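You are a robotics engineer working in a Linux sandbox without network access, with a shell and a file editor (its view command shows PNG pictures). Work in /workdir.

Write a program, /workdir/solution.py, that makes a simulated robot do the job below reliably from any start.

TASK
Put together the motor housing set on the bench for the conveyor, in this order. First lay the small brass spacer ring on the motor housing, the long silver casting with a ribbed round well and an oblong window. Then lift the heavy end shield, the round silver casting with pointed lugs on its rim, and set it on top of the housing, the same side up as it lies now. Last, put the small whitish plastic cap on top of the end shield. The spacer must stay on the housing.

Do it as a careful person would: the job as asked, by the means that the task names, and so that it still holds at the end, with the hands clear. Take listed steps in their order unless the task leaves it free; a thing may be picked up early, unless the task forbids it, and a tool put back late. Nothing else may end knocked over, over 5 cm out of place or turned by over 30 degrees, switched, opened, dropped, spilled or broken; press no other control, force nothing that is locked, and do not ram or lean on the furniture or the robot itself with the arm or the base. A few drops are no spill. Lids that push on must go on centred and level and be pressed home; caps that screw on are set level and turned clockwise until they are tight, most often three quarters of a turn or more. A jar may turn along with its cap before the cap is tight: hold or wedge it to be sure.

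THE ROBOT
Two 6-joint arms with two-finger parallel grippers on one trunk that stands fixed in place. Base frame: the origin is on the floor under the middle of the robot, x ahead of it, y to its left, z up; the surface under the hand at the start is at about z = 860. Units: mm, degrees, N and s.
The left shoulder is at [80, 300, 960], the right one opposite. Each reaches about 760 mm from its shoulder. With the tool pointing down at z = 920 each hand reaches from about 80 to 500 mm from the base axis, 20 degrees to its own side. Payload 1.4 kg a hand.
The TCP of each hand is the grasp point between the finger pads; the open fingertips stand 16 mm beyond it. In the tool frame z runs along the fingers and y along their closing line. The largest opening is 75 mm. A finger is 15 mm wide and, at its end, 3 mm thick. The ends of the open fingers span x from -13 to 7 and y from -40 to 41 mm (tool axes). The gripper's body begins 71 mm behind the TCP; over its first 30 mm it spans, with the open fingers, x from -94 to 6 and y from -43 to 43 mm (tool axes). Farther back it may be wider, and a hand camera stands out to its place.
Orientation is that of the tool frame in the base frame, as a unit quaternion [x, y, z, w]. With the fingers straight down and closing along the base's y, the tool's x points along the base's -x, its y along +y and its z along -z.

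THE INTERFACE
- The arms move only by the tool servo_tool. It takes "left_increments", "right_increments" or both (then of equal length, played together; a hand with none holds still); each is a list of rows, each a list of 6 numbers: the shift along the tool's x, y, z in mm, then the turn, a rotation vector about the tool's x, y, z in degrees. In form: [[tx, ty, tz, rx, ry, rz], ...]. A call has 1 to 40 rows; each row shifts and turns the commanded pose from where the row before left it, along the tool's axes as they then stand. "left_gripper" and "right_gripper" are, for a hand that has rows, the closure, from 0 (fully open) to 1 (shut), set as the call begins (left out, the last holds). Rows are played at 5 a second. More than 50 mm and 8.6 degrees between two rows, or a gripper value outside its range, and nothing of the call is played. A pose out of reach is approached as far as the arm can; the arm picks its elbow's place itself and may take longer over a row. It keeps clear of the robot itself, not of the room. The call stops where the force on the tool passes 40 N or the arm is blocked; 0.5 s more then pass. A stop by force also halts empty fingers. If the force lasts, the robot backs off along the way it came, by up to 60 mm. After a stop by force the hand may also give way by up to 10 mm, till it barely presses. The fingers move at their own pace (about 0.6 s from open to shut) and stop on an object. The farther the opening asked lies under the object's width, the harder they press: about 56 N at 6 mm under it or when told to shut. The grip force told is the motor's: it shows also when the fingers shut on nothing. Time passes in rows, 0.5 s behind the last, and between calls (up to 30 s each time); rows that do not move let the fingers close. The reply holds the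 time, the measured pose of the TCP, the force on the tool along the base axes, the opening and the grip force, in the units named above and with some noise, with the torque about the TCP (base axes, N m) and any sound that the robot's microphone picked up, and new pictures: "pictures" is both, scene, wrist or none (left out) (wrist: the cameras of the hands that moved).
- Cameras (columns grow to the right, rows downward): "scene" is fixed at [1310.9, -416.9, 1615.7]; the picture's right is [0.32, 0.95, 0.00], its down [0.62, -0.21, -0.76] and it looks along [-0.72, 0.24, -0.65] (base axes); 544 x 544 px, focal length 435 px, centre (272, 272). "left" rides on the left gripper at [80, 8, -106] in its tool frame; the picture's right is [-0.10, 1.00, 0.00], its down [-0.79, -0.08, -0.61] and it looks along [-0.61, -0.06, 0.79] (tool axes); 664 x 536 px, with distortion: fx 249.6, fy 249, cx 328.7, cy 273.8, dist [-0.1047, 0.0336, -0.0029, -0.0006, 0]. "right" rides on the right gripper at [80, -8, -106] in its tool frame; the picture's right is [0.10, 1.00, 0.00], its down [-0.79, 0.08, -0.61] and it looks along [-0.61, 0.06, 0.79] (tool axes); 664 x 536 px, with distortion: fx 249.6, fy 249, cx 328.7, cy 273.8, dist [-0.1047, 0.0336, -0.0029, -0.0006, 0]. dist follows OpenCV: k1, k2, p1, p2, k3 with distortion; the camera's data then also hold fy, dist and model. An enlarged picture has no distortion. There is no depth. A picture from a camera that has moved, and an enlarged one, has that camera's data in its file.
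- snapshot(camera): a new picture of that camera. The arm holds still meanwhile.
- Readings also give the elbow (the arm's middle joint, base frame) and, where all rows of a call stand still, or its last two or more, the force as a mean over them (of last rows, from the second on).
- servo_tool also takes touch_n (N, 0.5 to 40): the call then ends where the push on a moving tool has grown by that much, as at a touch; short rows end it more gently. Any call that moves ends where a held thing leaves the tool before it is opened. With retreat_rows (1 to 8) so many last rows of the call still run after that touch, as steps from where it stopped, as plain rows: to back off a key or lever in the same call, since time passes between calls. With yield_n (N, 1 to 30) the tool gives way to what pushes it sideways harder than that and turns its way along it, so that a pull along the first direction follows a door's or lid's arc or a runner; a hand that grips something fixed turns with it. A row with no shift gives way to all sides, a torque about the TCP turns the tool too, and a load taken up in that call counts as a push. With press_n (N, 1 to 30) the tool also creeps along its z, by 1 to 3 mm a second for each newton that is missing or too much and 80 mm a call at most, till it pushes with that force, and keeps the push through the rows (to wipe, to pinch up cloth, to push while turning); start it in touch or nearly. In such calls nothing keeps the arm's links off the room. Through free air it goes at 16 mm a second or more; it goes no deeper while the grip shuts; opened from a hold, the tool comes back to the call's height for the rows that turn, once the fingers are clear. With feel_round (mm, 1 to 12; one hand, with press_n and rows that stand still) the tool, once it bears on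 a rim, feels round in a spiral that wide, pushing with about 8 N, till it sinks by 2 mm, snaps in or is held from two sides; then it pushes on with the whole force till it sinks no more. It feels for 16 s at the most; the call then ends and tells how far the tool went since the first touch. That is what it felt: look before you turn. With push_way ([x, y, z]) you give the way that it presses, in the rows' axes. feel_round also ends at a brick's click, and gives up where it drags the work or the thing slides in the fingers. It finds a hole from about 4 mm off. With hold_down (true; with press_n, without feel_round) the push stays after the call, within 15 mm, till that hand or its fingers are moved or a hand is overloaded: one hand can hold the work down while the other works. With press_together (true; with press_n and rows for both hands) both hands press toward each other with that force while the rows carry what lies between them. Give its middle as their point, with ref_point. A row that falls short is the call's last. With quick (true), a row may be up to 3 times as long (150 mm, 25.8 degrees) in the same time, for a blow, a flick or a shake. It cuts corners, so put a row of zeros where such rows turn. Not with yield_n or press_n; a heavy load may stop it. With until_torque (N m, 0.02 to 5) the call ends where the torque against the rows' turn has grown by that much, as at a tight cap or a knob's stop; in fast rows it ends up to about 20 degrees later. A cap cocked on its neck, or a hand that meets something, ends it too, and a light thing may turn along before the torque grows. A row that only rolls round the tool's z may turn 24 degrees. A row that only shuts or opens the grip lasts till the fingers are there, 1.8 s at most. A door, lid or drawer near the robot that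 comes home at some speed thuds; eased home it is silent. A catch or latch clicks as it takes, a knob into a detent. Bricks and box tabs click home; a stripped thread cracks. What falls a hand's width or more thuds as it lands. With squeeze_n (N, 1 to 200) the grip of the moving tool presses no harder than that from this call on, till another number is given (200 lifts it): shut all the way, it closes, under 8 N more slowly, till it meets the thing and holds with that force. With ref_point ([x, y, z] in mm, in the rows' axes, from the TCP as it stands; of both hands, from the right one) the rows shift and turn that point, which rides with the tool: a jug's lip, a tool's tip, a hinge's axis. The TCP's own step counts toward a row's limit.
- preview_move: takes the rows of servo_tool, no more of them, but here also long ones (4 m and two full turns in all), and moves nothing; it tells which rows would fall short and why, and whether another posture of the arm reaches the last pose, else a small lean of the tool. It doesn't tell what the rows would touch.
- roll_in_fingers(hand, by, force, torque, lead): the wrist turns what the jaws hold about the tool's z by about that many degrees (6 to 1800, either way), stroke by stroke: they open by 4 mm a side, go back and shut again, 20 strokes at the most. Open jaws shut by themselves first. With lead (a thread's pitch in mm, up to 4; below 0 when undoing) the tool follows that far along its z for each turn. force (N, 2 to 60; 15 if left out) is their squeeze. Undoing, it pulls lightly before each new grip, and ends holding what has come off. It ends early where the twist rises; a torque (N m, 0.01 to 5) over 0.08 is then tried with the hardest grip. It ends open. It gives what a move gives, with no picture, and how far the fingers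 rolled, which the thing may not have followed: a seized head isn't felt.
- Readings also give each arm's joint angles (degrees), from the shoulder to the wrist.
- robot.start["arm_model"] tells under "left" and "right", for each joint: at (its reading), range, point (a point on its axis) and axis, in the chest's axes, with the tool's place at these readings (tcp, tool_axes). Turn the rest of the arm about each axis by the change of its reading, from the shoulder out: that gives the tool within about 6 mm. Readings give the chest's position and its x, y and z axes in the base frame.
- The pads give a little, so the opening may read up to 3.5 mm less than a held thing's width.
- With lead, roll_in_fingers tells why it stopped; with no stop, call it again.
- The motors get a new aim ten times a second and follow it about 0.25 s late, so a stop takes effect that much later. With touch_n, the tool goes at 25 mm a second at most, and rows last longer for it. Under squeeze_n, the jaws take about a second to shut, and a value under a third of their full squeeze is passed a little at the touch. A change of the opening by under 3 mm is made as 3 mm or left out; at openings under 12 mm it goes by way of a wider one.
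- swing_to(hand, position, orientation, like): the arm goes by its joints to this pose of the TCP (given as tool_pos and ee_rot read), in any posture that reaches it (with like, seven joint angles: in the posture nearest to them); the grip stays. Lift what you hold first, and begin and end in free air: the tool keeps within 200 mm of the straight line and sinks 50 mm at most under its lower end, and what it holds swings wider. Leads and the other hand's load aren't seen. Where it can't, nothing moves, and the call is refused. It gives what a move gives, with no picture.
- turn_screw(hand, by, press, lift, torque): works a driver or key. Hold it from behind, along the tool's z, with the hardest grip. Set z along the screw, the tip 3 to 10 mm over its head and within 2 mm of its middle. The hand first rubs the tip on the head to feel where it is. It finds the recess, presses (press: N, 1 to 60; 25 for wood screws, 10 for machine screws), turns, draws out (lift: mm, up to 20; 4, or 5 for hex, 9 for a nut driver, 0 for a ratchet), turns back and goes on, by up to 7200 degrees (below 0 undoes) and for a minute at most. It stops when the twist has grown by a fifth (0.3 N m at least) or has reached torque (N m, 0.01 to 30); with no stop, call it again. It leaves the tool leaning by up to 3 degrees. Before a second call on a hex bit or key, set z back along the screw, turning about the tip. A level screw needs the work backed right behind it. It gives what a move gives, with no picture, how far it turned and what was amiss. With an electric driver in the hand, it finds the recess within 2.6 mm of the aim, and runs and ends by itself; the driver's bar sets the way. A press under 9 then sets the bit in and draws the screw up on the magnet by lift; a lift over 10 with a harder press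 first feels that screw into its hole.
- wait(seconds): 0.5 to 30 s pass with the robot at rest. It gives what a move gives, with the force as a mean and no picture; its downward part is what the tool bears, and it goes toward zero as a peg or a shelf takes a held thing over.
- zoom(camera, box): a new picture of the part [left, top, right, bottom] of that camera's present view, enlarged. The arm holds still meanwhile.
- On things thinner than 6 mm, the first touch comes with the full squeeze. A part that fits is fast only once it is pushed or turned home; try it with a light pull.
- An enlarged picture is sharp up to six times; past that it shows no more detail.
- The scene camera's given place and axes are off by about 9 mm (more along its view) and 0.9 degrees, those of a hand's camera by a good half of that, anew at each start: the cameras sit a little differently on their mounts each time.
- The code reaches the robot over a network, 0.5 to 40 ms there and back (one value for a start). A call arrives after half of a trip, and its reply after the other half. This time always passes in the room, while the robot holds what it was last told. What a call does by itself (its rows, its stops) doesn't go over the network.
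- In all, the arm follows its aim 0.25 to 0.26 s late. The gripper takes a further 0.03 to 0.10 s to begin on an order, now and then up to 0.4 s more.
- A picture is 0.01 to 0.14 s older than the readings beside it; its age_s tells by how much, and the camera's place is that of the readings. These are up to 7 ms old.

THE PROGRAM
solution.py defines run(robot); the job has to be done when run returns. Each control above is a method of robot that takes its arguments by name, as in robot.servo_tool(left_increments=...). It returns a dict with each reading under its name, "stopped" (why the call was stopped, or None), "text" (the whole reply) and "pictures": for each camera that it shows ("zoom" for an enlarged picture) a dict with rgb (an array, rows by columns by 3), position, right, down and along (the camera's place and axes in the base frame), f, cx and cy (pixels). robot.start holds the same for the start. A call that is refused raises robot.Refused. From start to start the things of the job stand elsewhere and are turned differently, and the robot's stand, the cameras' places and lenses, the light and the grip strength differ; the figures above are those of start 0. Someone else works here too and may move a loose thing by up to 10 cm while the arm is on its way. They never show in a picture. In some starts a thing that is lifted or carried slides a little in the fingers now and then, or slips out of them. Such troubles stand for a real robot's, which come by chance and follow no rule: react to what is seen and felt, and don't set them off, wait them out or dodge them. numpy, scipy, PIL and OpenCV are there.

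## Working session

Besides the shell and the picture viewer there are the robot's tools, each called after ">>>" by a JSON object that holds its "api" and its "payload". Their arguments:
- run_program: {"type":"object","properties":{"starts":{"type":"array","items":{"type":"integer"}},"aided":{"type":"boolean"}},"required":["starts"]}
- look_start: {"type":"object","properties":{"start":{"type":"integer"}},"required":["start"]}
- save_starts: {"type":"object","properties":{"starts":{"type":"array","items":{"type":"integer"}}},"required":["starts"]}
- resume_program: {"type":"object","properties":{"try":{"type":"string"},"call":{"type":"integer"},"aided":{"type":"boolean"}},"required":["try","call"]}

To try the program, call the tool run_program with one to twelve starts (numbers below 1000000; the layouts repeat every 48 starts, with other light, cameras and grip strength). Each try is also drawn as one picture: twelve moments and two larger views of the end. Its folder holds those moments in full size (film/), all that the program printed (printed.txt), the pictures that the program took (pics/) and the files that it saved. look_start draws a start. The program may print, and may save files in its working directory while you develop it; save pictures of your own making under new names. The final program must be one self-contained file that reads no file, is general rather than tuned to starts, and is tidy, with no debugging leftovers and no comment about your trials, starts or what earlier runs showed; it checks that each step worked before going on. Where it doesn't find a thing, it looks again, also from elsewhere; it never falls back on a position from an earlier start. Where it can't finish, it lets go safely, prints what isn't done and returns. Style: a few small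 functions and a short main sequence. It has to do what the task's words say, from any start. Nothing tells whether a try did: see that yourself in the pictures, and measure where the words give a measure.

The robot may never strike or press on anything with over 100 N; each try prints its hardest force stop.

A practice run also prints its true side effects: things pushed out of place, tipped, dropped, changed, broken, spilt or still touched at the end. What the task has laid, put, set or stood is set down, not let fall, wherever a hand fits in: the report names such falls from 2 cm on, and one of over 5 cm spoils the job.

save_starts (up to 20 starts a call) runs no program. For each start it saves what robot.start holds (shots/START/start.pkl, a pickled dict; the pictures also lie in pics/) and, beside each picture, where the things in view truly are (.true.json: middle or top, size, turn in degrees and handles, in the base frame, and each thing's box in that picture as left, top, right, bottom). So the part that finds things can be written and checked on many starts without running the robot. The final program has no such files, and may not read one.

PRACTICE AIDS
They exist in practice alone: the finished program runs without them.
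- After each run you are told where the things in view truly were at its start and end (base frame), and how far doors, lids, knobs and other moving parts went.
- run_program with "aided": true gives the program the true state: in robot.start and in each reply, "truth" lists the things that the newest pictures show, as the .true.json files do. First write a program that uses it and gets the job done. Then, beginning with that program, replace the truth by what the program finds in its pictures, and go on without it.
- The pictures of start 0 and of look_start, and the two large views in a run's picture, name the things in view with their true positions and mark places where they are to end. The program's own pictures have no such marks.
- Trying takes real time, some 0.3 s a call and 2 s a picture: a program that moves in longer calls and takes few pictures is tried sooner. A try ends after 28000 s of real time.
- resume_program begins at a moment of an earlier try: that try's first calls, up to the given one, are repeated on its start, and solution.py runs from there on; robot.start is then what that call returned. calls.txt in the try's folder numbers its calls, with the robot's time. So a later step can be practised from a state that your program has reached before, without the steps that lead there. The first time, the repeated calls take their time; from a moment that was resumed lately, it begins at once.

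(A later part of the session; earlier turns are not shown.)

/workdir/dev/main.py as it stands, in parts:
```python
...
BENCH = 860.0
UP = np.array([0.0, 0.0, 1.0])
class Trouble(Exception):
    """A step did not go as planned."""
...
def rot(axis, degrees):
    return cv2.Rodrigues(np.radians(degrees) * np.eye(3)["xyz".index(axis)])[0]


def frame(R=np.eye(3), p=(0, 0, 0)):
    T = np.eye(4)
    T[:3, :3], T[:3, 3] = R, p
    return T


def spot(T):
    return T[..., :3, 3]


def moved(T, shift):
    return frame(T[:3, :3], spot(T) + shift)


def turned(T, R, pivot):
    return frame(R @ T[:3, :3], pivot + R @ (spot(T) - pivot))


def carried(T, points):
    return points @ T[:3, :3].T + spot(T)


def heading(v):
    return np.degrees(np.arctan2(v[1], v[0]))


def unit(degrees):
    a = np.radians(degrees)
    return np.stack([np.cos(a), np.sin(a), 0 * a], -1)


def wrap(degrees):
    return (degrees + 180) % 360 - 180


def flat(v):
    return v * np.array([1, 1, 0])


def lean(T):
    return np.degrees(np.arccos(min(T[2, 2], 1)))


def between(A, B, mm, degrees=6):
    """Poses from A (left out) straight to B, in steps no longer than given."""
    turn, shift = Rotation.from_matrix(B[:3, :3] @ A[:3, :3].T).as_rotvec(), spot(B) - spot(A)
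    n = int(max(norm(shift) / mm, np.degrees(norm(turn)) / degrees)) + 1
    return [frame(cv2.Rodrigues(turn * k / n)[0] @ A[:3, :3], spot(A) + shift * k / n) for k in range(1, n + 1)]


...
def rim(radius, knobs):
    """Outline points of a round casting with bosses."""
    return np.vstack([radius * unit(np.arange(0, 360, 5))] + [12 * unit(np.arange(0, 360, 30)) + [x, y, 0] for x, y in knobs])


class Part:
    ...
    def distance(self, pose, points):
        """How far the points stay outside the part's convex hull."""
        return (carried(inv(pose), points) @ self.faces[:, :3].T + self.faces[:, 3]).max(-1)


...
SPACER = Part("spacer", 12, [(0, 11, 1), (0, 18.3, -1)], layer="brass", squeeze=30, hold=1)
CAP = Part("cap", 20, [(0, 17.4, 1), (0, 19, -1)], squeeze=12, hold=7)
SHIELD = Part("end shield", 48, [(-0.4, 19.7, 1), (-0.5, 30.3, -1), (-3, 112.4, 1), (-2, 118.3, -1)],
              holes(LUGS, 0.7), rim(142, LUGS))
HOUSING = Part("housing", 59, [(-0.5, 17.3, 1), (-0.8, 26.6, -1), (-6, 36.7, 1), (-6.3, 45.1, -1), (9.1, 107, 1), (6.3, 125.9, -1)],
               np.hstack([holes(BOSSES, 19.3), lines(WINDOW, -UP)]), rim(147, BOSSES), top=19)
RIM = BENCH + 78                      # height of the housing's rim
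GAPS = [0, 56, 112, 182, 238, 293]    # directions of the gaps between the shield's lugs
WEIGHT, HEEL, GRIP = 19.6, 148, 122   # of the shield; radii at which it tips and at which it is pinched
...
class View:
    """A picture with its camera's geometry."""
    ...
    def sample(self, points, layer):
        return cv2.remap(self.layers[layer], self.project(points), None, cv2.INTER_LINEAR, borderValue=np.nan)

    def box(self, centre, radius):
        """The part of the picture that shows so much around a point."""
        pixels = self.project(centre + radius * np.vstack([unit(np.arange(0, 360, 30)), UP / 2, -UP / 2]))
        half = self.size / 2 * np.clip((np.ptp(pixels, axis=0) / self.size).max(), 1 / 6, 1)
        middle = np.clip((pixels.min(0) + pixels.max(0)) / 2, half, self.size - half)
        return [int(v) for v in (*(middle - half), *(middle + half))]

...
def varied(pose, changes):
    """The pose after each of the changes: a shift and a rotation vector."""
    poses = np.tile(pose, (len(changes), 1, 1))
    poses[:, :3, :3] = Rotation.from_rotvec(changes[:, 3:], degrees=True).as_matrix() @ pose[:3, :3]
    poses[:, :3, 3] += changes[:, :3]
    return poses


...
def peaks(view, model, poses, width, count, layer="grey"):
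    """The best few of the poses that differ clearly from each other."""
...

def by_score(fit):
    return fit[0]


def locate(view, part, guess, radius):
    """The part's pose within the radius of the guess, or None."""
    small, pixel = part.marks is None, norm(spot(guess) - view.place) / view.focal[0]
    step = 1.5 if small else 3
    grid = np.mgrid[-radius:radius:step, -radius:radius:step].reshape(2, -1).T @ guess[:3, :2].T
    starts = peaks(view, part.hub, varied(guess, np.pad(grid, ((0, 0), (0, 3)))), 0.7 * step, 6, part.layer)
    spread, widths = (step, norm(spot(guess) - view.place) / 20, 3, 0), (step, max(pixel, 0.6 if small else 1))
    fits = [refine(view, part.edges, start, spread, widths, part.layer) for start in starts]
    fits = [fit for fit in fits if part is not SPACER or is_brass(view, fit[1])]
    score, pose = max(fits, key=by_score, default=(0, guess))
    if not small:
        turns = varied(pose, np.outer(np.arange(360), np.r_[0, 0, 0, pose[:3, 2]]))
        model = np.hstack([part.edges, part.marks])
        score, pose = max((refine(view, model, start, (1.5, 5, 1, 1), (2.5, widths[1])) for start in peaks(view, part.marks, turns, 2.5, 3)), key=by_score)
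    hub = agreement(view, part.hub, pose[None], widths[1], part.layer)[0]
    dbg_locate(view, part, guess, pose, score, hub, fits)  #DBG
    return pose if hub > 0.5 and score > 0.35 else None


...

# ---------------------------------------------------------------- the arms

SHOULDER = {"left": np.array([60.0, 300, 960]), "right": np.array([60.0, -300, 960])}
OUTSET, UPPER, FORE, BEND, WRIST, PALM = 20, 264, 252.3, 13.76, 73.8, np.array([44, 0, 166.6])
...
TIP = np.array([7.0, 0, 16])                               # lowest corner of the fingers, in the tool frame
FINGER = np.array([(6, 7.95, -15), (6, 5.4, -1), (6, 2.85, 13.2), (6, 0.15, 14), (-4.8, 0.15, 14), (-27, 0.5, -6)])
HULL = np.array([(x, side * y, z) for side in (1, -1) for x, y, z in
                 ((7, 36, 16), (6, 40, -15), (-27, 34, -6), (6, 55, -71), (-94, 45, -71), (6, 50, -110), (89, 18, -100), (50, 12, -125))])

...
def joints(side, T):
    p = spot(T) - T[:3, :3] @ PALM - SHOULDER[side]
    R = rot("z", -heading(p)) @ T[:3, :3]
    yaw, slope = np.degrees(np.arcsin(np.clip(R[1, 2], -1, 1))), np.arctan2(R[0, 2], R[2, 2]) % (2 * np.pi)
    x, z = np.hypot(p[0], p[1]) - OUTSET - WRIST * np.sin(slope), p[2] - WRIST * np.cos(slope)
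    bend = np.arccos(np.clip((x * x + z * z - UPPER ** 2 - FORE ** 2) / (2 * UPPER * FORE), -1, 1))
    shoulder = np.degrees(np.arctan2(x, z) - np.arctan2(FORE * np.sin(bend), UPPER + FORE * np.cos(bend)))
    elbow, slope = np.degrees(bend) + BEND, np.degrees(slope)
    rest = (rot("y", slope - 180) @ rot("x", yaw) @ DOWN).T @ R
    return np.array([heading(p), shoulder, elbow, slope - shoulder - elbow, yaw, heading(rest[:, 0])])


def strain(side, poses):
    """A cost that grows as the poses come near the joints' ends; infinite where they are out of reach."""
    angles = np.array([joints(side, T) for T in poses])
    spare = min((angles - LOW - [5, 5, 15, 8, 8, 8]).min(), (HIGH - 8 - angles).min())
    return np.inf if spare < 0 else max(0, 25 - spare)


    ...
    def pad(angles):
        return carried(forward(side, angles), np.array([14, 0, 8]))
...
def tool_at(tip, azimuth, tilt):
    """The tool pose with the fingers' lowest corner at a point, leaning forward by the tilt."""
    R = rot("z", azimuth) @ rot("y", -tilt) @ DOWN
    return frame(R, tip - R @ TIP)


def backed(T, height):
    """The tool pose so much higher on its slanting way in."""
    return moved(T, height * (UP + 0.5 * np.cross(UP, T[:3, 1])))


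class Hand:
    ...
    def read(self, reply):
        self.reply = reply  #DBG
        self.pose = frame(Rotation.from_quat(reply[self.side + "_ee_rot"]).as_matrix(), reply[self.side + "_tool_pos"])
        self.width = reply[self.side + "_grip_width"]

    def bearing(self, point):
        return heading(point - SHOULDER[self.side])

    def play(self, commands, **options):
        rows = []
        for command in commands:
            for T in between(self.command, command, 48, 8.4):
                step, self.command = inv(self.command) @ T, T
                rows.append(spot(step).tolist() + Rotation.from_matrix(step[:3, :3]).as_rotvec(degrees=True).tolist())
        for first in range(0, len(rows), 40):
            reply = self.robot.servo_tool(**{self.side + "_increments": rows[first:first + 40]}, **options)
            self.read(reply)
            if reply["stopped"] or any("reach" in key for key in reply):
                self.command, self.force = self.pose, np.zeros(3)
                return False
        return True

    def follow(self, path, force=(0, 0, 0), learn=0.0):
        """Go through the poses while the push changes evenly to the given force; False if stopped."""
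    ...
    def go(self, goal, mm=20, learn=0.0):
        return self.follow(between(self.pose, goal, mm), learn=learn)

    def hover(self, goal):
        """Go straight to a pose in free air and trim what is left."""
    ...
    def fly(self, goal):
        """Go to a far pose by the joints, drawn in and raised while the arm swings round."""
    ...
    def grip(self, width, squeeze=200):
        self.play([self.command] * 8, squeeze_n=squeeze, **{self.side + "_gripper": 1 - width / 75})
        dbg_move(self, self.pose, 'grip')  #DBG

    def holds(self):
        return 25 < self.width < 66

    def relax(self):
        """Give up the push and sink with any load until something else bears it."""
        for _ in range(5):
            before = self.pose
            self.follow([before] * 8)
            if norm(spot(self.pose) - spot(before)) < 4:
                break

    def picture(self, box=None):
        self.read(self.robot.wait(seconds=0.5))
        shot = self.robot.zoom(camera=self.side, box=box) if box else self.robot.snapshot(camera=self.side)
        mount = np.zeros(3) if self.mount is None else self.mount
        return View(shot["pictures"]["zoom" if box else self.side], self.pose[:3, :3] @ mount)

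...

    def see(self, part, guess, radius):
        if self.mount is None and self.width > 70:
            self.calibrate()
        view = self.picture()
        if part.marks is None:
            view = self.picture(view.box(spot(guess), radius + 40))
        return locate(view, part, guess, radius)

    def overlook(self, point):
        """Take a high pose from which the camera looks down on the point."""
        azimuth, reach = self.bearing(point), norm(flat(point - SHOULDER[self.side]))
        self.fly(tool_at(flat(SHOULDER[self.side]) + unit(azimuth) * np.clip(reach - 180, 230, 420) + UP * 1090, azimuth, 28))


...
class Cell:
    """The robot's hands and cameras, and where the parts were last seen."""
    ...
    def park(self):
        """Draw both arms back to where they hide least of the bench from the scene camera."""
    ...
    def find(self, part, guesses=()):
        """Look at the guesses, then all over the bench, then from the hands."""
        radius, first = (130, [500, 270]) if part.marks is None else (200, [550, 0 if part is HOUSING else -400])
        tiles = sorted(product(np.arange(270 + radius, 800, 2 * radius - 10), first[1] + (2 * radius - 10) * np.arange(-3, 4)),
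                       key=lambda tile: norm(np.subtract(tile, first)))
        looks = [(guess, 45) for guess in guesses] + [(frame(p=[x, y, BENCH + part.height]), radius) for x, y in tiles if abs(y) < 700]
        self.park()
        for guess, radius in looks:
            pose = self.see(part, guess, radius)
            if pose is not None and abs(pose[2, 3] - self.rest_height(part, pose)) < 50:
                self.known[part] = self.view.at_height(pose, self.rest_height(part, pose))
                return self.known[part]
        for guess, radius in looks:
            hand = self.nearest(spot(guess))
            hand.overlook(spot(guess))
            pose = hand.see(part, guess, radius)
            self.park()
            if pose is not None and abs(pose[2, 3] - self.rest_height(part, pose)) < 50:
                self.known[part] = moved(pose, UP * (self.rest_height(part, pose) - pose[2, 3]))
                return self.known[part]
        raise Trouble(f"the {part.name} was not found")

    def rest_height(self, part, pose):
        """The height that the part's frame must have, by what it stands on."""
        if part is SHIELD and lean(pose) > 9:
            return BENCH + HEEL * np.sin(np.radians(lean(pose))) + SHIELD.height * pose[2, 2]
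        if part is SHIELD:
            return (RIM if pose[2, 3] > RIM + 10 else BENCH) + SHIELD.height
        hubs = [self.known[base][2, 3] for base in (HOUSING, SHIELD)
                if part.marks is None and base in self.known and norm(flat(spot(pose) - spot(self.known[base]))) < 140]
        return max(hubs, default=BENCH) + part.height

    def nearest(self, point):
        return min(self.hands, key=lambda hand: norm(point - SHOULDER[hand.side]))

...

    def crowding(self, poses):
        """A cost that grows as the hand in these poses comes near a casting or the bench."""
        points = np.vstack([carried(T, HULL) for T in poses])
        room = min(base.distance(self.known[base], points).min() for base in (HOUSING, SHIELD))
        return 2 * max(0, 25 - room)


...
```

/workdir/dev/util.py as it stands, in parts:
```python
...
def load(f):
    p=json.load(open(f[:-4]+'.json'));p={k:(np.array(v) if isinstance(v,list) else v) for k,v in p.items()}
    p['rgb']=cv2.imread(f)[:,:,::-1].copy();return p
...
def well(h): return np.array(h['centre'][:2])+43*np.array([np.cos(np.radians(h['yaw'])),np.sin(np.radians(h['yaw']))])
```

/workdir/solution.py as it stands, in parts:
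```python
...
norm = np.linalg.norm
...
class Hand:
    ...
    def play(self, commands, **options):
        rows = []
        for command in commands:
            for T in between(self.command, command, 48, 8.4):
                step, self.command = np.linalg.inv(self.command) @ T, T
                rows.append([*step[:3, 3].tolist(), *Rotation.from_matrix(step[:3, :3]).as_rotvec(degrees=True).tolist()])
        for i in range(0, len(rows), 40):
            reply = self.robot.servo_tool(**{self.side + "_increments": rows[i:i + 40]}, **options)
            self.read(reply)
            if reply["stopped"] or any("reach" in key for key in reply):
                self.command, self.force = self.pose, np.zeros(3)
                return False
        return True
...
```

```bash
cd /workdir; python3 - <<'EOF'
s=open('dev/main.py').read()
s=s[:s.index('    def crowding(self, poses):')]
s+='''    def crowding(self, poses, touched=None):
        """A cost that grows as the hand comes near the bench or a casting; the fingers may enter the touched one."""
        body, fingers = (np.vstack([carried(T, points) for T in poses]) for points in (BODY, FINGERTIPS))
        room = body[:, 2].min() - BENCH
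        for base in (HOUSING, SHIELD):
            points = body if base is touched else np.vstack([body, fingers])
            room = min(room, base.distance(self.known[base], points).min())
        return max(0, 25 - room) + 8 * max(0, 3 - room)


def close_in(hand, part, pose, goal_for):
    """Bring the hand just over a goal that depends on the part's pose, looking on the way. Gives the goal."""
    for height, radius in ((85, 36), (40, 15)):
        hand.hover(backed(goal_for(pose), height))
        pose = hand.see(part, pose, radius)
        if pose is None:
            raise Trouble(f"the {part.name} is not where it was")
    hand.hover(backed(goal_for(pose), 28))
    return goal_for(pose)


# ---------------------------------------------------------------- the small parts

def holding(part, foot, azimuth, tilt):
    """The tool pose that holds the part while it stands on the point."""
    return tool_at(foot + UP * part.hold - 3 * unit(azimuth), azimuth, tilt)


def ways_in(cell, hand, part, foot):
    """For each tilt, the cost and azimuth of the best way in to the part standing on the point."""
    touched = cell.base_under(foot)

    def way(tilt, turn):
        azimuth = hand.bearing(foot) + turn
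        poses = [backed(holding(part, foot, azimuth, tilt), height) for height in (0, 30, 60, 95)]
        cost = strain(hand.side, poses) + abs(turn) / 6 + tilt / 5
        return cost + cell.crowding(poses, touched) if cost < np.inf else cost, azimuth
    return {tilt: min(way(tilt, turn) for turn in range(-60, 61, 15)) for tilt in range(24, 57, 4)}


def plan_carry(cell, part, start, end):
    """Cost, hand, tilt and the two azimuths of the best way to bring the part from one point to another."""
    plans = []
    for hand in cell.hands:
        picks, places = (ways_in(cell, hand, part, foot) for foot in (start, end))
        plans += [(picks[tilt][0] + places[tilt][0], hand, tilt, picks[tilt][1], places[tilt][1]) for tilt in picks]
    return min(plans, key=first)


def stopover(cell, part, start, end):
    """Cost and place of the best bare spot on the bench at which one hand can pass the part to the other."""
    bench = ConvexHull(np.array(cell.footing)[:, :2]).equations
    grid = np.array(list(product(range(300, 701, 30), range(-240, 301, 30), [BENCH])))
    room = HOUSING.distance(cell.known[HOUSING], grid)
    grid = grid[((grid[:, :2] @ bench[:, :2].T + bench[:, 2]).max(1) < 10) & (room > 45) & (room < 160)]
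    grid = grid[np.max([norm(flat(grid - shoulder), axis=1) for shoulder in SHOULDER.values()], axis=0) < 690]
    if not len(grid):
        return np.inf, None
    hand = cell.nearest(start)
    hand.overlook(grid.mean(0))
    view = hand.picture()
    cell.park()
    return min(((plan_carry(cell, part, start, place)[0] + plan_carry(cell, part, place, end)[0], place)
                for place in grid if is_bare(view, place)), key=first, default=(np.inf, None))


def carry(cell, hand, goal):
    """Bring what the hand holds to a pose in free air, by a low way clear of the castings."""
    start = hand.pose
    vias = [moved(start, flat(start[:3, :3] @ [back, side, 0]) + UP * (height - start[2, 3]))
            for back, side, height in product((0, 60, 120, 180), (0, -40, 40), (start[2, 3] + 20, RIM + 50, RIM + 100))]
    via = min(vias, key=lambda T: strain(hand.side, [T]) + norm(spot(T) - spot(start)) / 20
              + 3 * cell.crowding(between(start, T, 30)[1:] + between(T, goal, 30)))
    if not (hand.go(via, learn=0.3) and hand.go(goal, learn=0.6) and hand.holds()):
        raise Trouble("the part did not stay in the hand")


def pick(cell, hand, part, azimuth, tilt):
    """Take the part up. Gives the tool pose in which it was gripped."""
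    def grasp_for(pose):
        return holding(part, spot(pose) - UP * part.height, azimuth, tilt)
    hand.fly(backed(grasp_for(cell.known[part]), 150))
    grasp = close_in(hand, part, cell.known[part], grasp_for)
    hand.grip(62)
    hand.go(grasp, 6)
    hand.grip(0, part.squeeze)
    hand.go(backed(grasp, 30), 8)
    if not hand.holds():
        raise Trouble(f"the fingers missed the {part.name}")
    return grasp


def set_down(hand, goal, doubt):
    hand.go(backed(goal, 6), 6)
    hand.go(moved(goal, -UP * doubt), 3)
    hand.relax()
    hand.grip(62)
    hand.go(backed(hand.pose, 45), 8)
    hand.grip(75)


def bring(cell, part, base):
    """Take the part to the base's hub, or as far as a spot from which the other hand can. Gives where it should be."""
    start, end = spot(cell.known[part]) - UP * part.height, spot(cell.known[base])
    plan = plan_carry(cell, part, start, end)
    if plan[0] > 110:
        cost, place = stopover(cell, part, start, end)
        log('stopover', cost, place, 'direct', plan[0])  #DBG
        if cost < plan[0]:
            base, end, plan = None, place, plan_carry(cell, part, start, place)
    cost, hand, tilt, pick_azimuth, azimuth = plan
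    log('PLAN', part.name, cost, hand.side, tilt, pick_azimuth - hand.bearing(start), azimuth - hand.bearing(end), start, end)  #DBG
    if cost == np.inf:
        raise Trouble(f"the {part.name} cannot be brought to its place")
    grasp = pick(cell, hand, part, pick_azimuth, tilt)
    try:
        if base is None:
            goal = holding(part, end + UP * (carried(grasp, TIP)[2] - part.hold - start[2]), azimuth, tilt)
            carry(cell, hand, backed(goal, 30))
        else:
            carry(cell, hand, backed(holding(part, end, azimuth, tilt), 85))
            goal = close_in(hand, base, cell.known[base], lambda pose: holding(part, spot(pose), azimuth, tilt))
    except Trouble:
        if hand.holds():
            carry(cell, hand, backed(grasp, 30))
            set_down(hand, grasp, 3)
        raise
    set_down(hand, goal, 12 if base is None else 5)
    return frame(p=end + UP * part.height)


def put(cell, part, base):
    """Stand the part on the base's hub, and see that it is there."""
    guesses = []
    for _ in range(7):
        hub = spot(cell.find(base, [cell.known[base]]))
        pose = cell.find(part, guesses)
        log('OFF', part.name, spot(pose) - hub)  #DBG
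        tru(cell.robot, 'spacer', 'cap', 'shield', 'housing')  #DBG
        if norm(flat(spot(pose) - hub)) < 12:
            return
        if cell.base_under(spot(pose)) is None:
            cell.footing.append(spot(pose))
        try:
            guesses = [bring(cell, part, base), pose]
        except Trouble as trouble:
            print(f"Trying again: {trouble}.")
            cell.let_go()
            guesses = [pose]
    raise Trouble(f"the {part.name} would not stay on the {base.name}")


# ---------------------------------------------------------------- the shield

def through(poses):
    return [T for a, b in zip(poses, poses[1:]) for T in between(a, b, 18, 4)]


def front_lift(shield, housing, way):
    """Tip the shield up on its heel, aim it at the housing and draw its front over the rim."""
    heel = flat(spot(shield)) + UP * BENCH - HEEL * unit(way)
    for off in sorted(range(-24, 25, 3), key=abs):
        aim = heading(spot(housing) - heel) + off
        edge = (carried(housing, HOUSING.outline) - heel) @ rot("z", aim)
        ahead, aside, _ = min(edge[abs(edge[:, 1]) < 150], key=first, default=(0, np.inf, 0))
        if abs(aside) < 35:
            raised = turned(shield, rot("z", way) @ rot("y", -23) @ rot("z", -way), heel)
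            aimed = turned(raised, rot("z", aim - way), heel)
            path = through([shield, raised, aimed, moved(aimed, unit(aim) * (ahead - 220))])
            return path, [WEIGHT * HEEL / (HEEL + GRIP)] * len(path), len(path), abs(wrap(aim - way)) / 2 + abs(off) / 2
    return None


def back_lift(shield, housing):
    """Raise the leaning shield's back until it is level, and bring it in over the well."""
    way = heading(-shield[:3, 2])
    uphill, underside = rot("z", way) @ rot("y", -lean(shield))[:, 0], spot(shield) - SHIELD.height * shield[:3, 2]
    edge = underside + uphill * (RIM - underside[2]) / uphill[2]
    level = turned(shield, rot("z", way) @ rot("y", lean(shield)) @ rot("z", -way), edge)
    borne = moved(level, unit(way) * ((edge - spot(level)) @ unit(way) + 45))
    needed = through([shield, level, borne])
    path = needed + through([borne, moved(borne, flat(spot(housing) - spot(borne)))])
    overhangs = np.maximum((edge - spot(np.array(path))) @ unit(way), 0)
    return path, WEIGHT * overhangs / (overhangs + GRIP), len(needed), 0


def slide(shield, housing, way):
    """Move the shield on the rim towards the middle of the well."""
    shift = flat(spot(housing) - spot(shield))
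    askew = 90 - abs(90 - abs(wrap(heading(shift) - way)))
    path = through([shield, moved(shield, shift)])
    return (path, [0] * len(path), 1, askew) if askew < 45 else None


def next_stage(shield, housing, gap):
    """What can be done with the shield pinched at the gap: its poses, the hand's share of its weight at each,
    how many of the poses have to be reached, and a cost."""
    way = heading(shield[:3, :3] @ unit(gap))
    if lean(shield) > 9:
        return back_lift(shield, housing) if abs(wrap(way - heading(shield[:3, 2]))) < 30 else None
    if shield[2, 3] > RIM:
        return slide(shield, housing, way)
    return front_lift(shield, housing, way) if abs(wrap(way - heading(spot(housing) - spot(shield)))) < 60 else None


def plan_shield(cell):
    """The best hand, pinch (in the shield's frame), shield poses and shares of its weight for the next stage."""
    shield, plans = cell.known[SHIELD], []
    for gap in GAPS:
        stage = next_stage(shield, cell.known[HOUSING], gap)
        for hand, side, tilt in product(cell.hands, (-90, 90), range(24, 53, 4)) if stage else ():
            path, shares, needed, cost = stage
            pinch = tool_at(GRIP * unit(gap) - 15 * UP, gap + side, tilt)
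            way_in = [backed(shield @ pinch, height) for height in (0, 45, 90)]
            strains = np.maximum.accumulate([strain(hand.side, way_in)] + [strain(hand.side, [T @ pinch]) for T in path])
            count = np.isfinite(strains[1:]).sum()
            if count >= needed:
                cost += strains[count] + tilt / 2 + 8 * (len(path) - count) + cell.crowding(way_in, SHIELD)
                plans.append((cost, hand, pinch, path[:count], shares[:count], (gap, side, tilt, count, len(path))))
    if not plans:
        raise Trouble("the end shield is out of reach")
    log('PLAN shield', [(round(p[0]), p[1].side, p[-1]) for p in sorted(plans, key=first)[:3]])  #DBG
    return min(plans, key=first)[1:5]


def haul(hand, path, shares):
    """Lead the hand through the poses with its share of the weight, pushing as hard as the drag turns out to need."""
    push = np.zeros(3)
    hand.follow([hand.pose] * 8, UP * shares[0])
    for goal, share in zip(path, shares):
        for _ in range(10):
            if not hand.follow([goal] * 3, push + UP * share) or not hand.holds():
                raise Trouble("the end shield did not follow the hand")
            miss = spot(goal) - spot(hand.pose)
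            push = flat(push + 0.1 * miss) + UP * np.clip(push[2] + 0.08 * miss[2], -share / 4, share / 4)
            push *= 15 / max(15, norm(push))
            if norm(flat(miss)) < (3 if goal is path[-1] else 15):
                break
        if norm(flat(miss)) > 25:
            raise Trouble("the end shield is stuck")


def move_shield(cell):
    """Pinch the shield's rim and bring it one stage further. Gives where it should then be."""
    hand, pinch, path, shares = plan_shield(cell)
    shield = cell.known[SHIELD]
    hand.fly(backed(shield @ pinch, 150))
    hand.go(close_in(hand, SHIELD, shield, lambda pose: pose @ pinch), 6)
    hand.grip(0)
    dbg_scene(cell, spot(hand.pose), 110)  #DBG
    if not hand.holds():
        raise Trouble("the fingers missed the end shield's rim")
    grasp = inv(shield) @ frame(hand.pose[:3, :3], spot(shield @ pinch))
    offset = spot(hand.pose) - spot(shield @ pinch)
    haul(hand, [moved(T @ grasp, offset) for T in path], shares)
    tru(cell.robot, 'spacer', 'shield', 'housing')  #DBG
    hand.relax()
    reached = moved(hand.pose, -offset) @ inv(grasp)
    cell.let_go()
    return reached


def mount_shield(cell):
    """Bring the shield onto the housing, and see that it lies level over the well."""
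    guesses = [cell.known[SHIELD]]
    for _ in range(9):
        shield = cell.find(SHIELD, guesses)
        if shield[2, 3] < RIM and lean(shield) < 9:
            cell.find(HOUSING, [cell.known[HOUSING]])
        log('OFF shield', spot(shield) - spot(cell.known[HOUSING]), lean(shield))  #DBG
        tru(cell.robot, 'spacer', 'cap', 'shield', 'housing')  #DBG
        if shield[2, 3] > RIM and lean(shield) < 9 and norm(flat(spot(shield) - spot(cell.known[HOUSING]))) < 10:
            return
        try:
            guesses = [move_shield(cell), shield]
        except Trouble as trouble:
            print(f"Trying again: {trouble}.")
            cell.let_go()
            guesses = [shield]
    raise Trouble("the end shield could not be centred on the housing")


def run(robot):
    cell = Cell(robot)
    steps = {"finding the castings": cell.survey,
             "the spacer on the housing": lambda: put(cell, SPACER, HOUSING),
             "the end shield on the housing": lambda: mount_shield(cell),
             "the cap on the end shield": lambda: put(cell, CAP, SHIELD)}
    try:
        for name in list(steps):
            steps[name]()
            del steps[name]
        print("Done.")
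    except (Trouble, robot.Refused) as trouble:
        print(f"Not done: {', '.join(steps)} ({trouble}).")
        cell.let_go()
    cell.park()
'''
s=s.replace('''HULL = np.array([(x, side * y, z) for side in (1, -1) for x, y, z in
                 ((7, 36, 16), (6, 40, -15), (-27, 34, -6), (6, 55, -71), (-94, 45, -71), (6, 50, -110), (89, 18, -100), (50, 12, -125))])''',
'''FINGERTIPS, BODY = (np.vstack([points, np.multiply(points, [1, -1, 1])]) for points in (
    [(7, 35, 16), (6, 39, -15), (-27, 33, -6)],
    [(6, 55, -71), (-94, 45, -71), (6, 50, -110), (89, 18, -100), (50, 12, -125), (-10, 35, -166), (-10, 35, -240)]))''')
s=s.replace("UP + 0.5 * np.cross(UP, T[:3, 1])","UP + 0.7 * np.cross(UP, T[:3, 1])")
s=s.replace("(2 * UPPER * FORE), -1, 1))","(2 * UPPER * FORE), -1, 0.99))")
s=s.replace('''def by_score(fit):
    return fit[0]


''','').replace('by_score','first')
s=s.replace('''def lean(T):''','''def first(items):
    return items[0]


def lean(T):''')
s=s.replace("for first in range(0, len(rows), 40)","for i in range(0, len(rows), 40)").replace("rows[first:first + 40]","rows[i:i + 40]")
s=s.replace("radius, first = (130","radius, likely = (130").replace("first[1] + (2","likely[1] + (2").replace("np.subtract(tile, first)","np.subtract(tile, likely)")
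s=s.replace("[(-0.5, 17.3, 1), (-0.8, 26.6, -1), (-6, 36.7, 1), (-6.3, 45.1, -1),","[(-6, 36.7, 1), (-6.3, 45.1, -1), (-0.5, 17.3, 1), (-0.8, 26.6, -1),")
s=s.replace('''        hubs = [self.known[base][2, 3] for base in (HOUSING, SHIELD)
                if part.marks is None and base in self.known and norm(flat(spot(pose) - spot(self.known[base]))) < 140]
        return max(hubs, default=BENCH) + part.height
''','''        base = None if part is HOUSING else self.base_under(spot(pose))
        return (BENCH if base is None else self.known[base][2, 3]) + part.height

    def base_under(self, point):
        return next((base for base in (SHIELD, HOUSING) if norm(flat(point - spot(self.known[base]))) < 140), None)
''')
s=s.replace('''    def see(self, part, guess, radius):
        """Look for the part with the scene camera."""''','''    def let_go(self):
        """Lower whatever a hand bears until it rests, open the fingers and back off."""
        for hand in self.hands:
            if hand.width < 70:
                hand.relax()
                hand.grip(75)
                hand.go(backed(hand.pose, 45), 8)

    def see(self, part, guess, radius):
        """Look for the part with the scene camera."""''')
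s=s.replace('''# ---------------------------------------------------------------- the arms''','''def is_bare(view, point):
    """Whether the picture shows no edge around this point of the bench."""
    patch = view.sample(point + np.moveaxis(np.mgrid[-48:49:4, -48:49:4, 0:1][..., 0], 0, -1), "grey")
    return bool(np.abs(np.gradient(patch)).max() < 0.06)


# ---------------------------------------------------------------- the arms''')
s=s.replace('''    starts = peaks(view, part.hub, varied(guess, np.pad(grid, ((0, 0), (0, 3)))), 0.7 * step, 6, part.layer)
''','''    grid = varied(guess, np.pad(grid, ((0, 0), (0, 3))))
    starts = [*peaks(view, part.hub, grid, 0.7 * step, 5, part.layer), *([] if small else peaks(view, part.edges, grid, 0.7 * step, 2))]
''')
s=s.replace("return pose if hub > 0.5 and score > 0.35 else None","return pose if score > 0.5 or hub > 0.5 and score > 0.35 else None")
open('dev/main.py','w').write(s)
EOF
cat > dev/dbg.py <<'EOF'
import builtins, pickle
LOG=open('log.txt','w')
def log(*a,**k): builtins.print(*[round(float(x),2) if isinstance(x,(float,np.floating)) else x for x in a],file=LOG,flush=True)
def print(*a): builtins.print(*a); log('PRINT',*a)
np.set_printoptions(suppress=True,precision=1,linewidth=220,legacy='1.25')
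def dbg_move(s,E,tag=''):
    r=s.reply
    log(f"  t={r['time']} {s.side[0]} {tag} goal {E[:3,3]} err {s.pose[:3,3]-E[:3,3]} rot {Rotation.from_matrix(s.pose[:3,:3]@E[:3,:3].T).as_rotvec(degrees=True)} ff {s.force} lag {norm(s.pose[:3,3]-s.command[:3,3]):.0f} F {r[s.side+'_contact_force']} w {s.width} g {r[s.side+'_grip_force']}", ('STOP '+r["stopped"]) if r["stopped"] else "", *['ODD '+k+': '+str(v) for k,v in r.items() if 'reach' in k or 'sound' in k or 'hear' in k])
def dbg_locate(view,part,guess,pose,score,hub,fits):
    log(' LOC',part.name,'from',view.place.round(),'at',spot(pose),'d',spot(pose)-spot(guess),'lean',lean(pose),'yaw',heading(pose[:3,0]),'score',score,'hub',hub,[round(float(f[0]),2) for f in fits])
def thing(r, name):
    for t in r.get("truth",[]):
        if name in t["name"].split()[-1]: return t
def tru(robot, *names):
    if 'truth' not in robot.start: return
    r = robot.snapshot(camera='scene')
    log('   TRUTH', [(n, t['centre'], t['yaw'], t['tilt']) for n in names for t in [thing(r, n)] if t]); return r
def dbg_scene(cell,P,half):
    if 'truth' in cell.robot.start: cell.robot.zoom(camera='scene',box=cell.scene.box(P-cell.correction,half))
EOF
cat > dev/mk.sh <<'EOF'
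#!/bin/bash
cd /workdir
if [ "$1" = final ]; then grep -v '#DBG' dev/main.py > solution.py; else cat dev/main.py dev/dbg.py $1 > solution.py; fi
python3 -c "import ast;ast.parse(open('solution.py').read())"; wc -l solution.py
EOF
chmod +x dev/mk.sh; dev/mk.sh
cat > dev/t6.py <<'EOF'
import os;os.chdir('/tmp')
exec(open('/workdir/dev/main.py').read());exec(open('/workdir/dev/dbg.py').read())
import glob,time
def log(*a): builtins.print(*[round(float(x),2) if isinstance(x,(float,np.floating)) else x for x in a])
PARTS={'shield':SHIELD,'housing':HOUSING,'spacer':SPACER,'cap':CAP}
def dbg_locate(view,part,guess,pose,score,hub,fits):
    global LAST;LAST=(pose,score,hub,sorted([round(float(f[0]),2) for f in fits])[::-1][:4])
if __name__=='__main__':
 for r in sorted(glob.glob('/workdir/runs/024_*')):
    D=pickle.load(open(r+'/data.pkl','rb'));T={t['name'].split()[-1]:t for t in D['truth']};log(r)
    for k in D:
        n=k.split('_')[1] if '_' in k else ''
        if n not in PARTS or (n in('spacer','cap') and k[0]!='z' and k[-1]!='z'):continue
        p=PARTS[n];P=flat(np.array(T[n]['centre'])+(43*unit(T[n]['yaw']) if n=='housing' else 0))+UP*(860+p.height)
        t0=time.time();ok=locate(View(D[k],np.zeros(3)),p,frame(p=P),100 if k[0]=='z' else 36)
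        log('  %18s'%k,'ok ' if ok is not None else 'NO ',LAST[1],LAST[2],spot(LAST[0])-P,'lean',lean(LAST[0]),'yaw',wrap(heading(LAST[0][:3,0])-T[n]['yaw']) if p.marks is not None else '',LAST[3],time.time()-t0)
EOF
python3 dev/t6.py > /tmp/t6.txt; grep -c ok /tmp/t6.txt; awk '/runs/{r=$1} /NO/ || ($3<0.52 && !/runs/){print r,$0}' /tmp/t6.txt; grep -E "z_(hous|shi)" /tmp/t6.txt
```

```text
828 solution.py
136
/workdir/runs/024_start0      left_housing_60 ok  0.48 0.79 [-1.3 -5.3  2.3] lean 1.49 yaw 76.44 [0.8, 0.8, 0.8, 0.24] 1.0
/workdir/runs/024_start19      left_housing_60 ok  0.5 0.77 [ 3.   0.3 -1.5] lean 1.59 yaw -1.66 [0.79, 0.79, 0.24, 0.23] 1.06
/workdir/runs/024_start29     right_housing_60 ok  0.5 0.82 [-11.3  -2.   -4.2] lean 4.1 yaw -0.84 [0.8, 0.8, 0.8, 0.24] 1.03
/workdir/runs/024_start33      left_spacer_45z NO  0.18 0.18 [-35.9  44.2   6. ] lean 7.61 yaw  [0.18] 0.15
/workdir/runs/024_start33    right_housing_110 ok  0.49 0.79 [ -1.3 -12.   -9.6] lean 3.52 yaw 3.79 [0.76, 0.76, 0.76, 0.24] 0.97
/workdir/runs/024_start33     right_housing_60 ok  0.45 0.71 [  0.8 -11.7  -7.5] lean 3.91 yaw 2.98 [0.74, 0.74, 0.74, 0.24] 0.96
/workdir/runs/024_start36             z_shield NO  0.22 0.39 [-134.7  -24.9   48.8] lean 7.69 yaw -53.16 [0.26, 0.26, 0.23, 0.23] 0.6
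/workdir/runs/024_start39             z_spacer NO  0 0.06 [0. 0. 0.] lean 0.0 yaw  [] 0.2
/workdir/runs/024_start8         left_cap_45z NO  0.13 0.13 [-34.7  16.6  19.2] lean 19.6 yaw  [0.13, 0.11, 0.1, 0.08] 0.14
           z_housing ok  0.69 0.87 [ 15.  -13.6 -11.3] lean 0.92 yaw -0.4 [0.85, 0.85, 0.2, 0.2] 0.98
            z_shield ok  0.66 0.79 [  6.9 -12.4 -16.6] lean 0.96 yaw -0.24 [0.71, 0.71, 0.23, 0.22] 0.62
           z_housing ok  0.71 0.9 [-27.5 -21.3 -24. ] lean 1.28 yaw 0.55 [0.88, 0.88, 0.2, 0.19] 0.91
            z_shield ok  0.78 0.87 [-14.2  -6.1 -40.1] lean 1.01 yaw 0.43 [0.84, 0.84, 0.25, 0.22] 0.6
           z_housing ok  0.77 0.93 [10.4  9.9  6.5] lean 0.59 yaw 0.46 [0.91, 0.91, 0.2, 0.17] 0.89
            z_shield ok  0.69 0.77 [ 7.5 -1.  -5.6] lean 0.18 yaw -0.43 [0.74, 0.74, 0.21, 0.21] 0.62
           z_housing ok  0.71 0.88 [13.4 -5.7 12.4] lean 1.02 yaw 0.31 [0.85, 0.85, 0.2, 0.18] 0.99
            z_shield ok  0.71 0.79 [ 7.7 -6.5 -1.5] lean 0.72 yaw 0.38 [0.77, 0.77, 0.2, 0.2] 0.65
           z_housing ok  0.69 0.86 [-12.2   7.3   0.7] lean 1.04 yaw -0.11 [0.88, 0.88, 0.19, 0.18] 0.94
            z_shield ok  0.67 0.74 [-24.5   8.9 -11.1] lean 0.94 yaw -0.02 [0.7, 0.7, 0.2, 0.2] 0.59
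           z_housing ok  0.78 0.92 [-4.8 14.3  9.5] lean 0.34 yaw -1.25 [0.89, 0.89, 0.21, 0.18] 0.93
            z_shield ok  0.7 0.77 [-16.4  12.    0.8] lean 0.16 yaw -0.74 [0.75, 0.75, 0.21, 0.21] 0.63
           z_housing ok  0.75 0.92 [ -7.5 -18.4   5.2] lean 1.0 yaw 0.2 [0.9, 0.9, 0.21, 0.21] 0.94
            z_shield ok  0.76 0.86 [-17.9  -9.9  -1.9] lean 0.77 yaw -0.18 [0.86, 0.86, 0.21, 0.2] 0.61
           z_housing ok  0.68 0.88 [-22.9  22.9  16.5] lean 0.56 yaw -0.07 [0.8, 0.8, 0.8, 0.22] 0.9
            z_shield NO  0.22 0.39 [-134.7  -24.9   48.8] lean 7.69 yaw -53.16 [0.26, 0.26, 0.23, 0.23] 0.6
           z_housing ok  0.72 0.94 [-21.8   3.    8.9] lean 0.98 yaw 0.6 [0.92, 0.92, 0.21, 0.2] 0.89
            z_shield ok  0.79 0.9 [-9.7 11.1 -1.7] lean 0.8 yaw 0.54 [0.84, 0.84, 0.25, 0.21] 0.59
           z_housing ok  0.69 0.86 [  7.4 -20.7  -3.9] lean 0.31 yaw 0.08 [0.82, 0.82, 0.21, 0.21] 0.89
            z_shield ok  0.72 0.8 [  2.8 -19.5  -7. ] lean 0.67 yaw 0.47 [0.77, 0.77, 0.22, 0.14] 0.61
           z_housing ok  0.75 0.89 [  8.3  -6.8 -10.3] lean 0.72 yaw -0.38 [0.89, 0.89, 0.21, 0.17] 0.92
            z_shield ok  0.73 0.85 [  2.9   1.2 -18.1] lean 1.23 yaw 0.12 [0.81, 0.81, 0.81, 0.21] 0.58
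           z_housing ok  0.77 0.89 [-3.7  7.6  9.3] lean 1.18 yaw -0.59 [0.9, 0.9, 0.22, 0.2] 0.9
            z_shield ok  0.79 0.88 [-9.4 25.2 -6.7] lean 0.97 yaw -0.53 [0.85, 0.85, 0.25, 0.25] 0.61
```

```bash
cd /workdir; ls; ls dev; wc -l dev/main.py dev/dbg.py; cat dev/mk.sh; cat dev/dbg.py
```

```text
dev
pics
runs
shots
solution.py
start0
a2.py
a3.py
a4.py
a5.py
core.py
d1.py
dbg.py
e1.py
e10.py
e11.py
e12.py
e13.py
e2.py
e3.py
e4.py
e5.py
e6.py
e7.py
e8.py
e9.py
f1.py
fs.py
head.py
lay.py
lib0.py
lib1.py
lib2.py
m0.png
m1.png
m2.png
m3.png
main.py
mk.sh
mont.py
reach.py
rz.py
show.py
t1.py
t2.py
t3.py
t4.py
t5.py
t6.py
util.py
v.png
vis.py
vis0.py
w1.py
  809 dev/main.py
   19 dev/dbg.py
  828 total
#!/bin/bash
cd /workdir
if [ "$1" = final ]; then grep -v '#DBG' dev/main.py > solution.py; else cat dev/main.py dev/dbg.py $1 > solution.py; fi
python3 -c "import ast;ast.parse(open('solution.py').read())"; wc -l solution.py
import builtins, pickle
LOG=open('log.txt','w')
def log(*a,**k): builtins.print(*[round(float(x),2) if isinstance(x,(float,np.floating)) else x for x in a],file=LOG,flush=True)
def print(*a): builtins.print(*a); log('PRINT',*a)
np.set_printoptions(suppress=True,precision=1,linewidth=220,legacy='1.25')
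def dbg_move(s,E,tag=''):
    r=s.reply
    log(f"  t={r['time']} {s.side[0]} {tag} goal {E[:3,3]} err {s.pose[:3,3]-E[:3,3]} rot {Rotation.from_matrix(s.pose[:3,:3]@E[:3,:3].T).as_rotvec(degrees=True)} ff {s.force} lag {norm(s.pose[:3,3]-s.command[:3,3]):.0f} F {r[s.side+'_contact_force']} w {s.width} g {r[s.side+'_grip_force']}", ('STOP '+r["stopped"]) if r["stopped"] else "", *['ODD '+k+': '+str(v) for k,v in r.items() if 'reach' in k or 'sound' in k or 'hear' in k])
def dbg_locate(view,part,guess,pose,score,hub,fits):
    log(' LOC',part.name,'from',view.place.round(),'at',spot(pose),'d',spot(pose)-spot(guess),'lean',lean(pose),'yaw',heading(pose[:3,0]),'score',score,'hub',hub,[round(float(f[0]),2) for f in fits])
def thing(r, name):
    for t in r.get("truth",[]):
        if name in t["name"].split()[-1]: return t
def tru(robot, *names):
    if 'truth' not in robot.start: return
    r = robot.snapshot(camera='scene')
    log('   TRUTH', [(n, t['centre'], t['yaw'], t['tilt']) for n in names for t in [thing(r, n)] if t]); return r
def dbg_scene(cell,P,half):
    if 'truth' in cell.robot.start: cell.robot.zoom(camera='scene',box=cell.scene.box(P-cell.correction,half))
```

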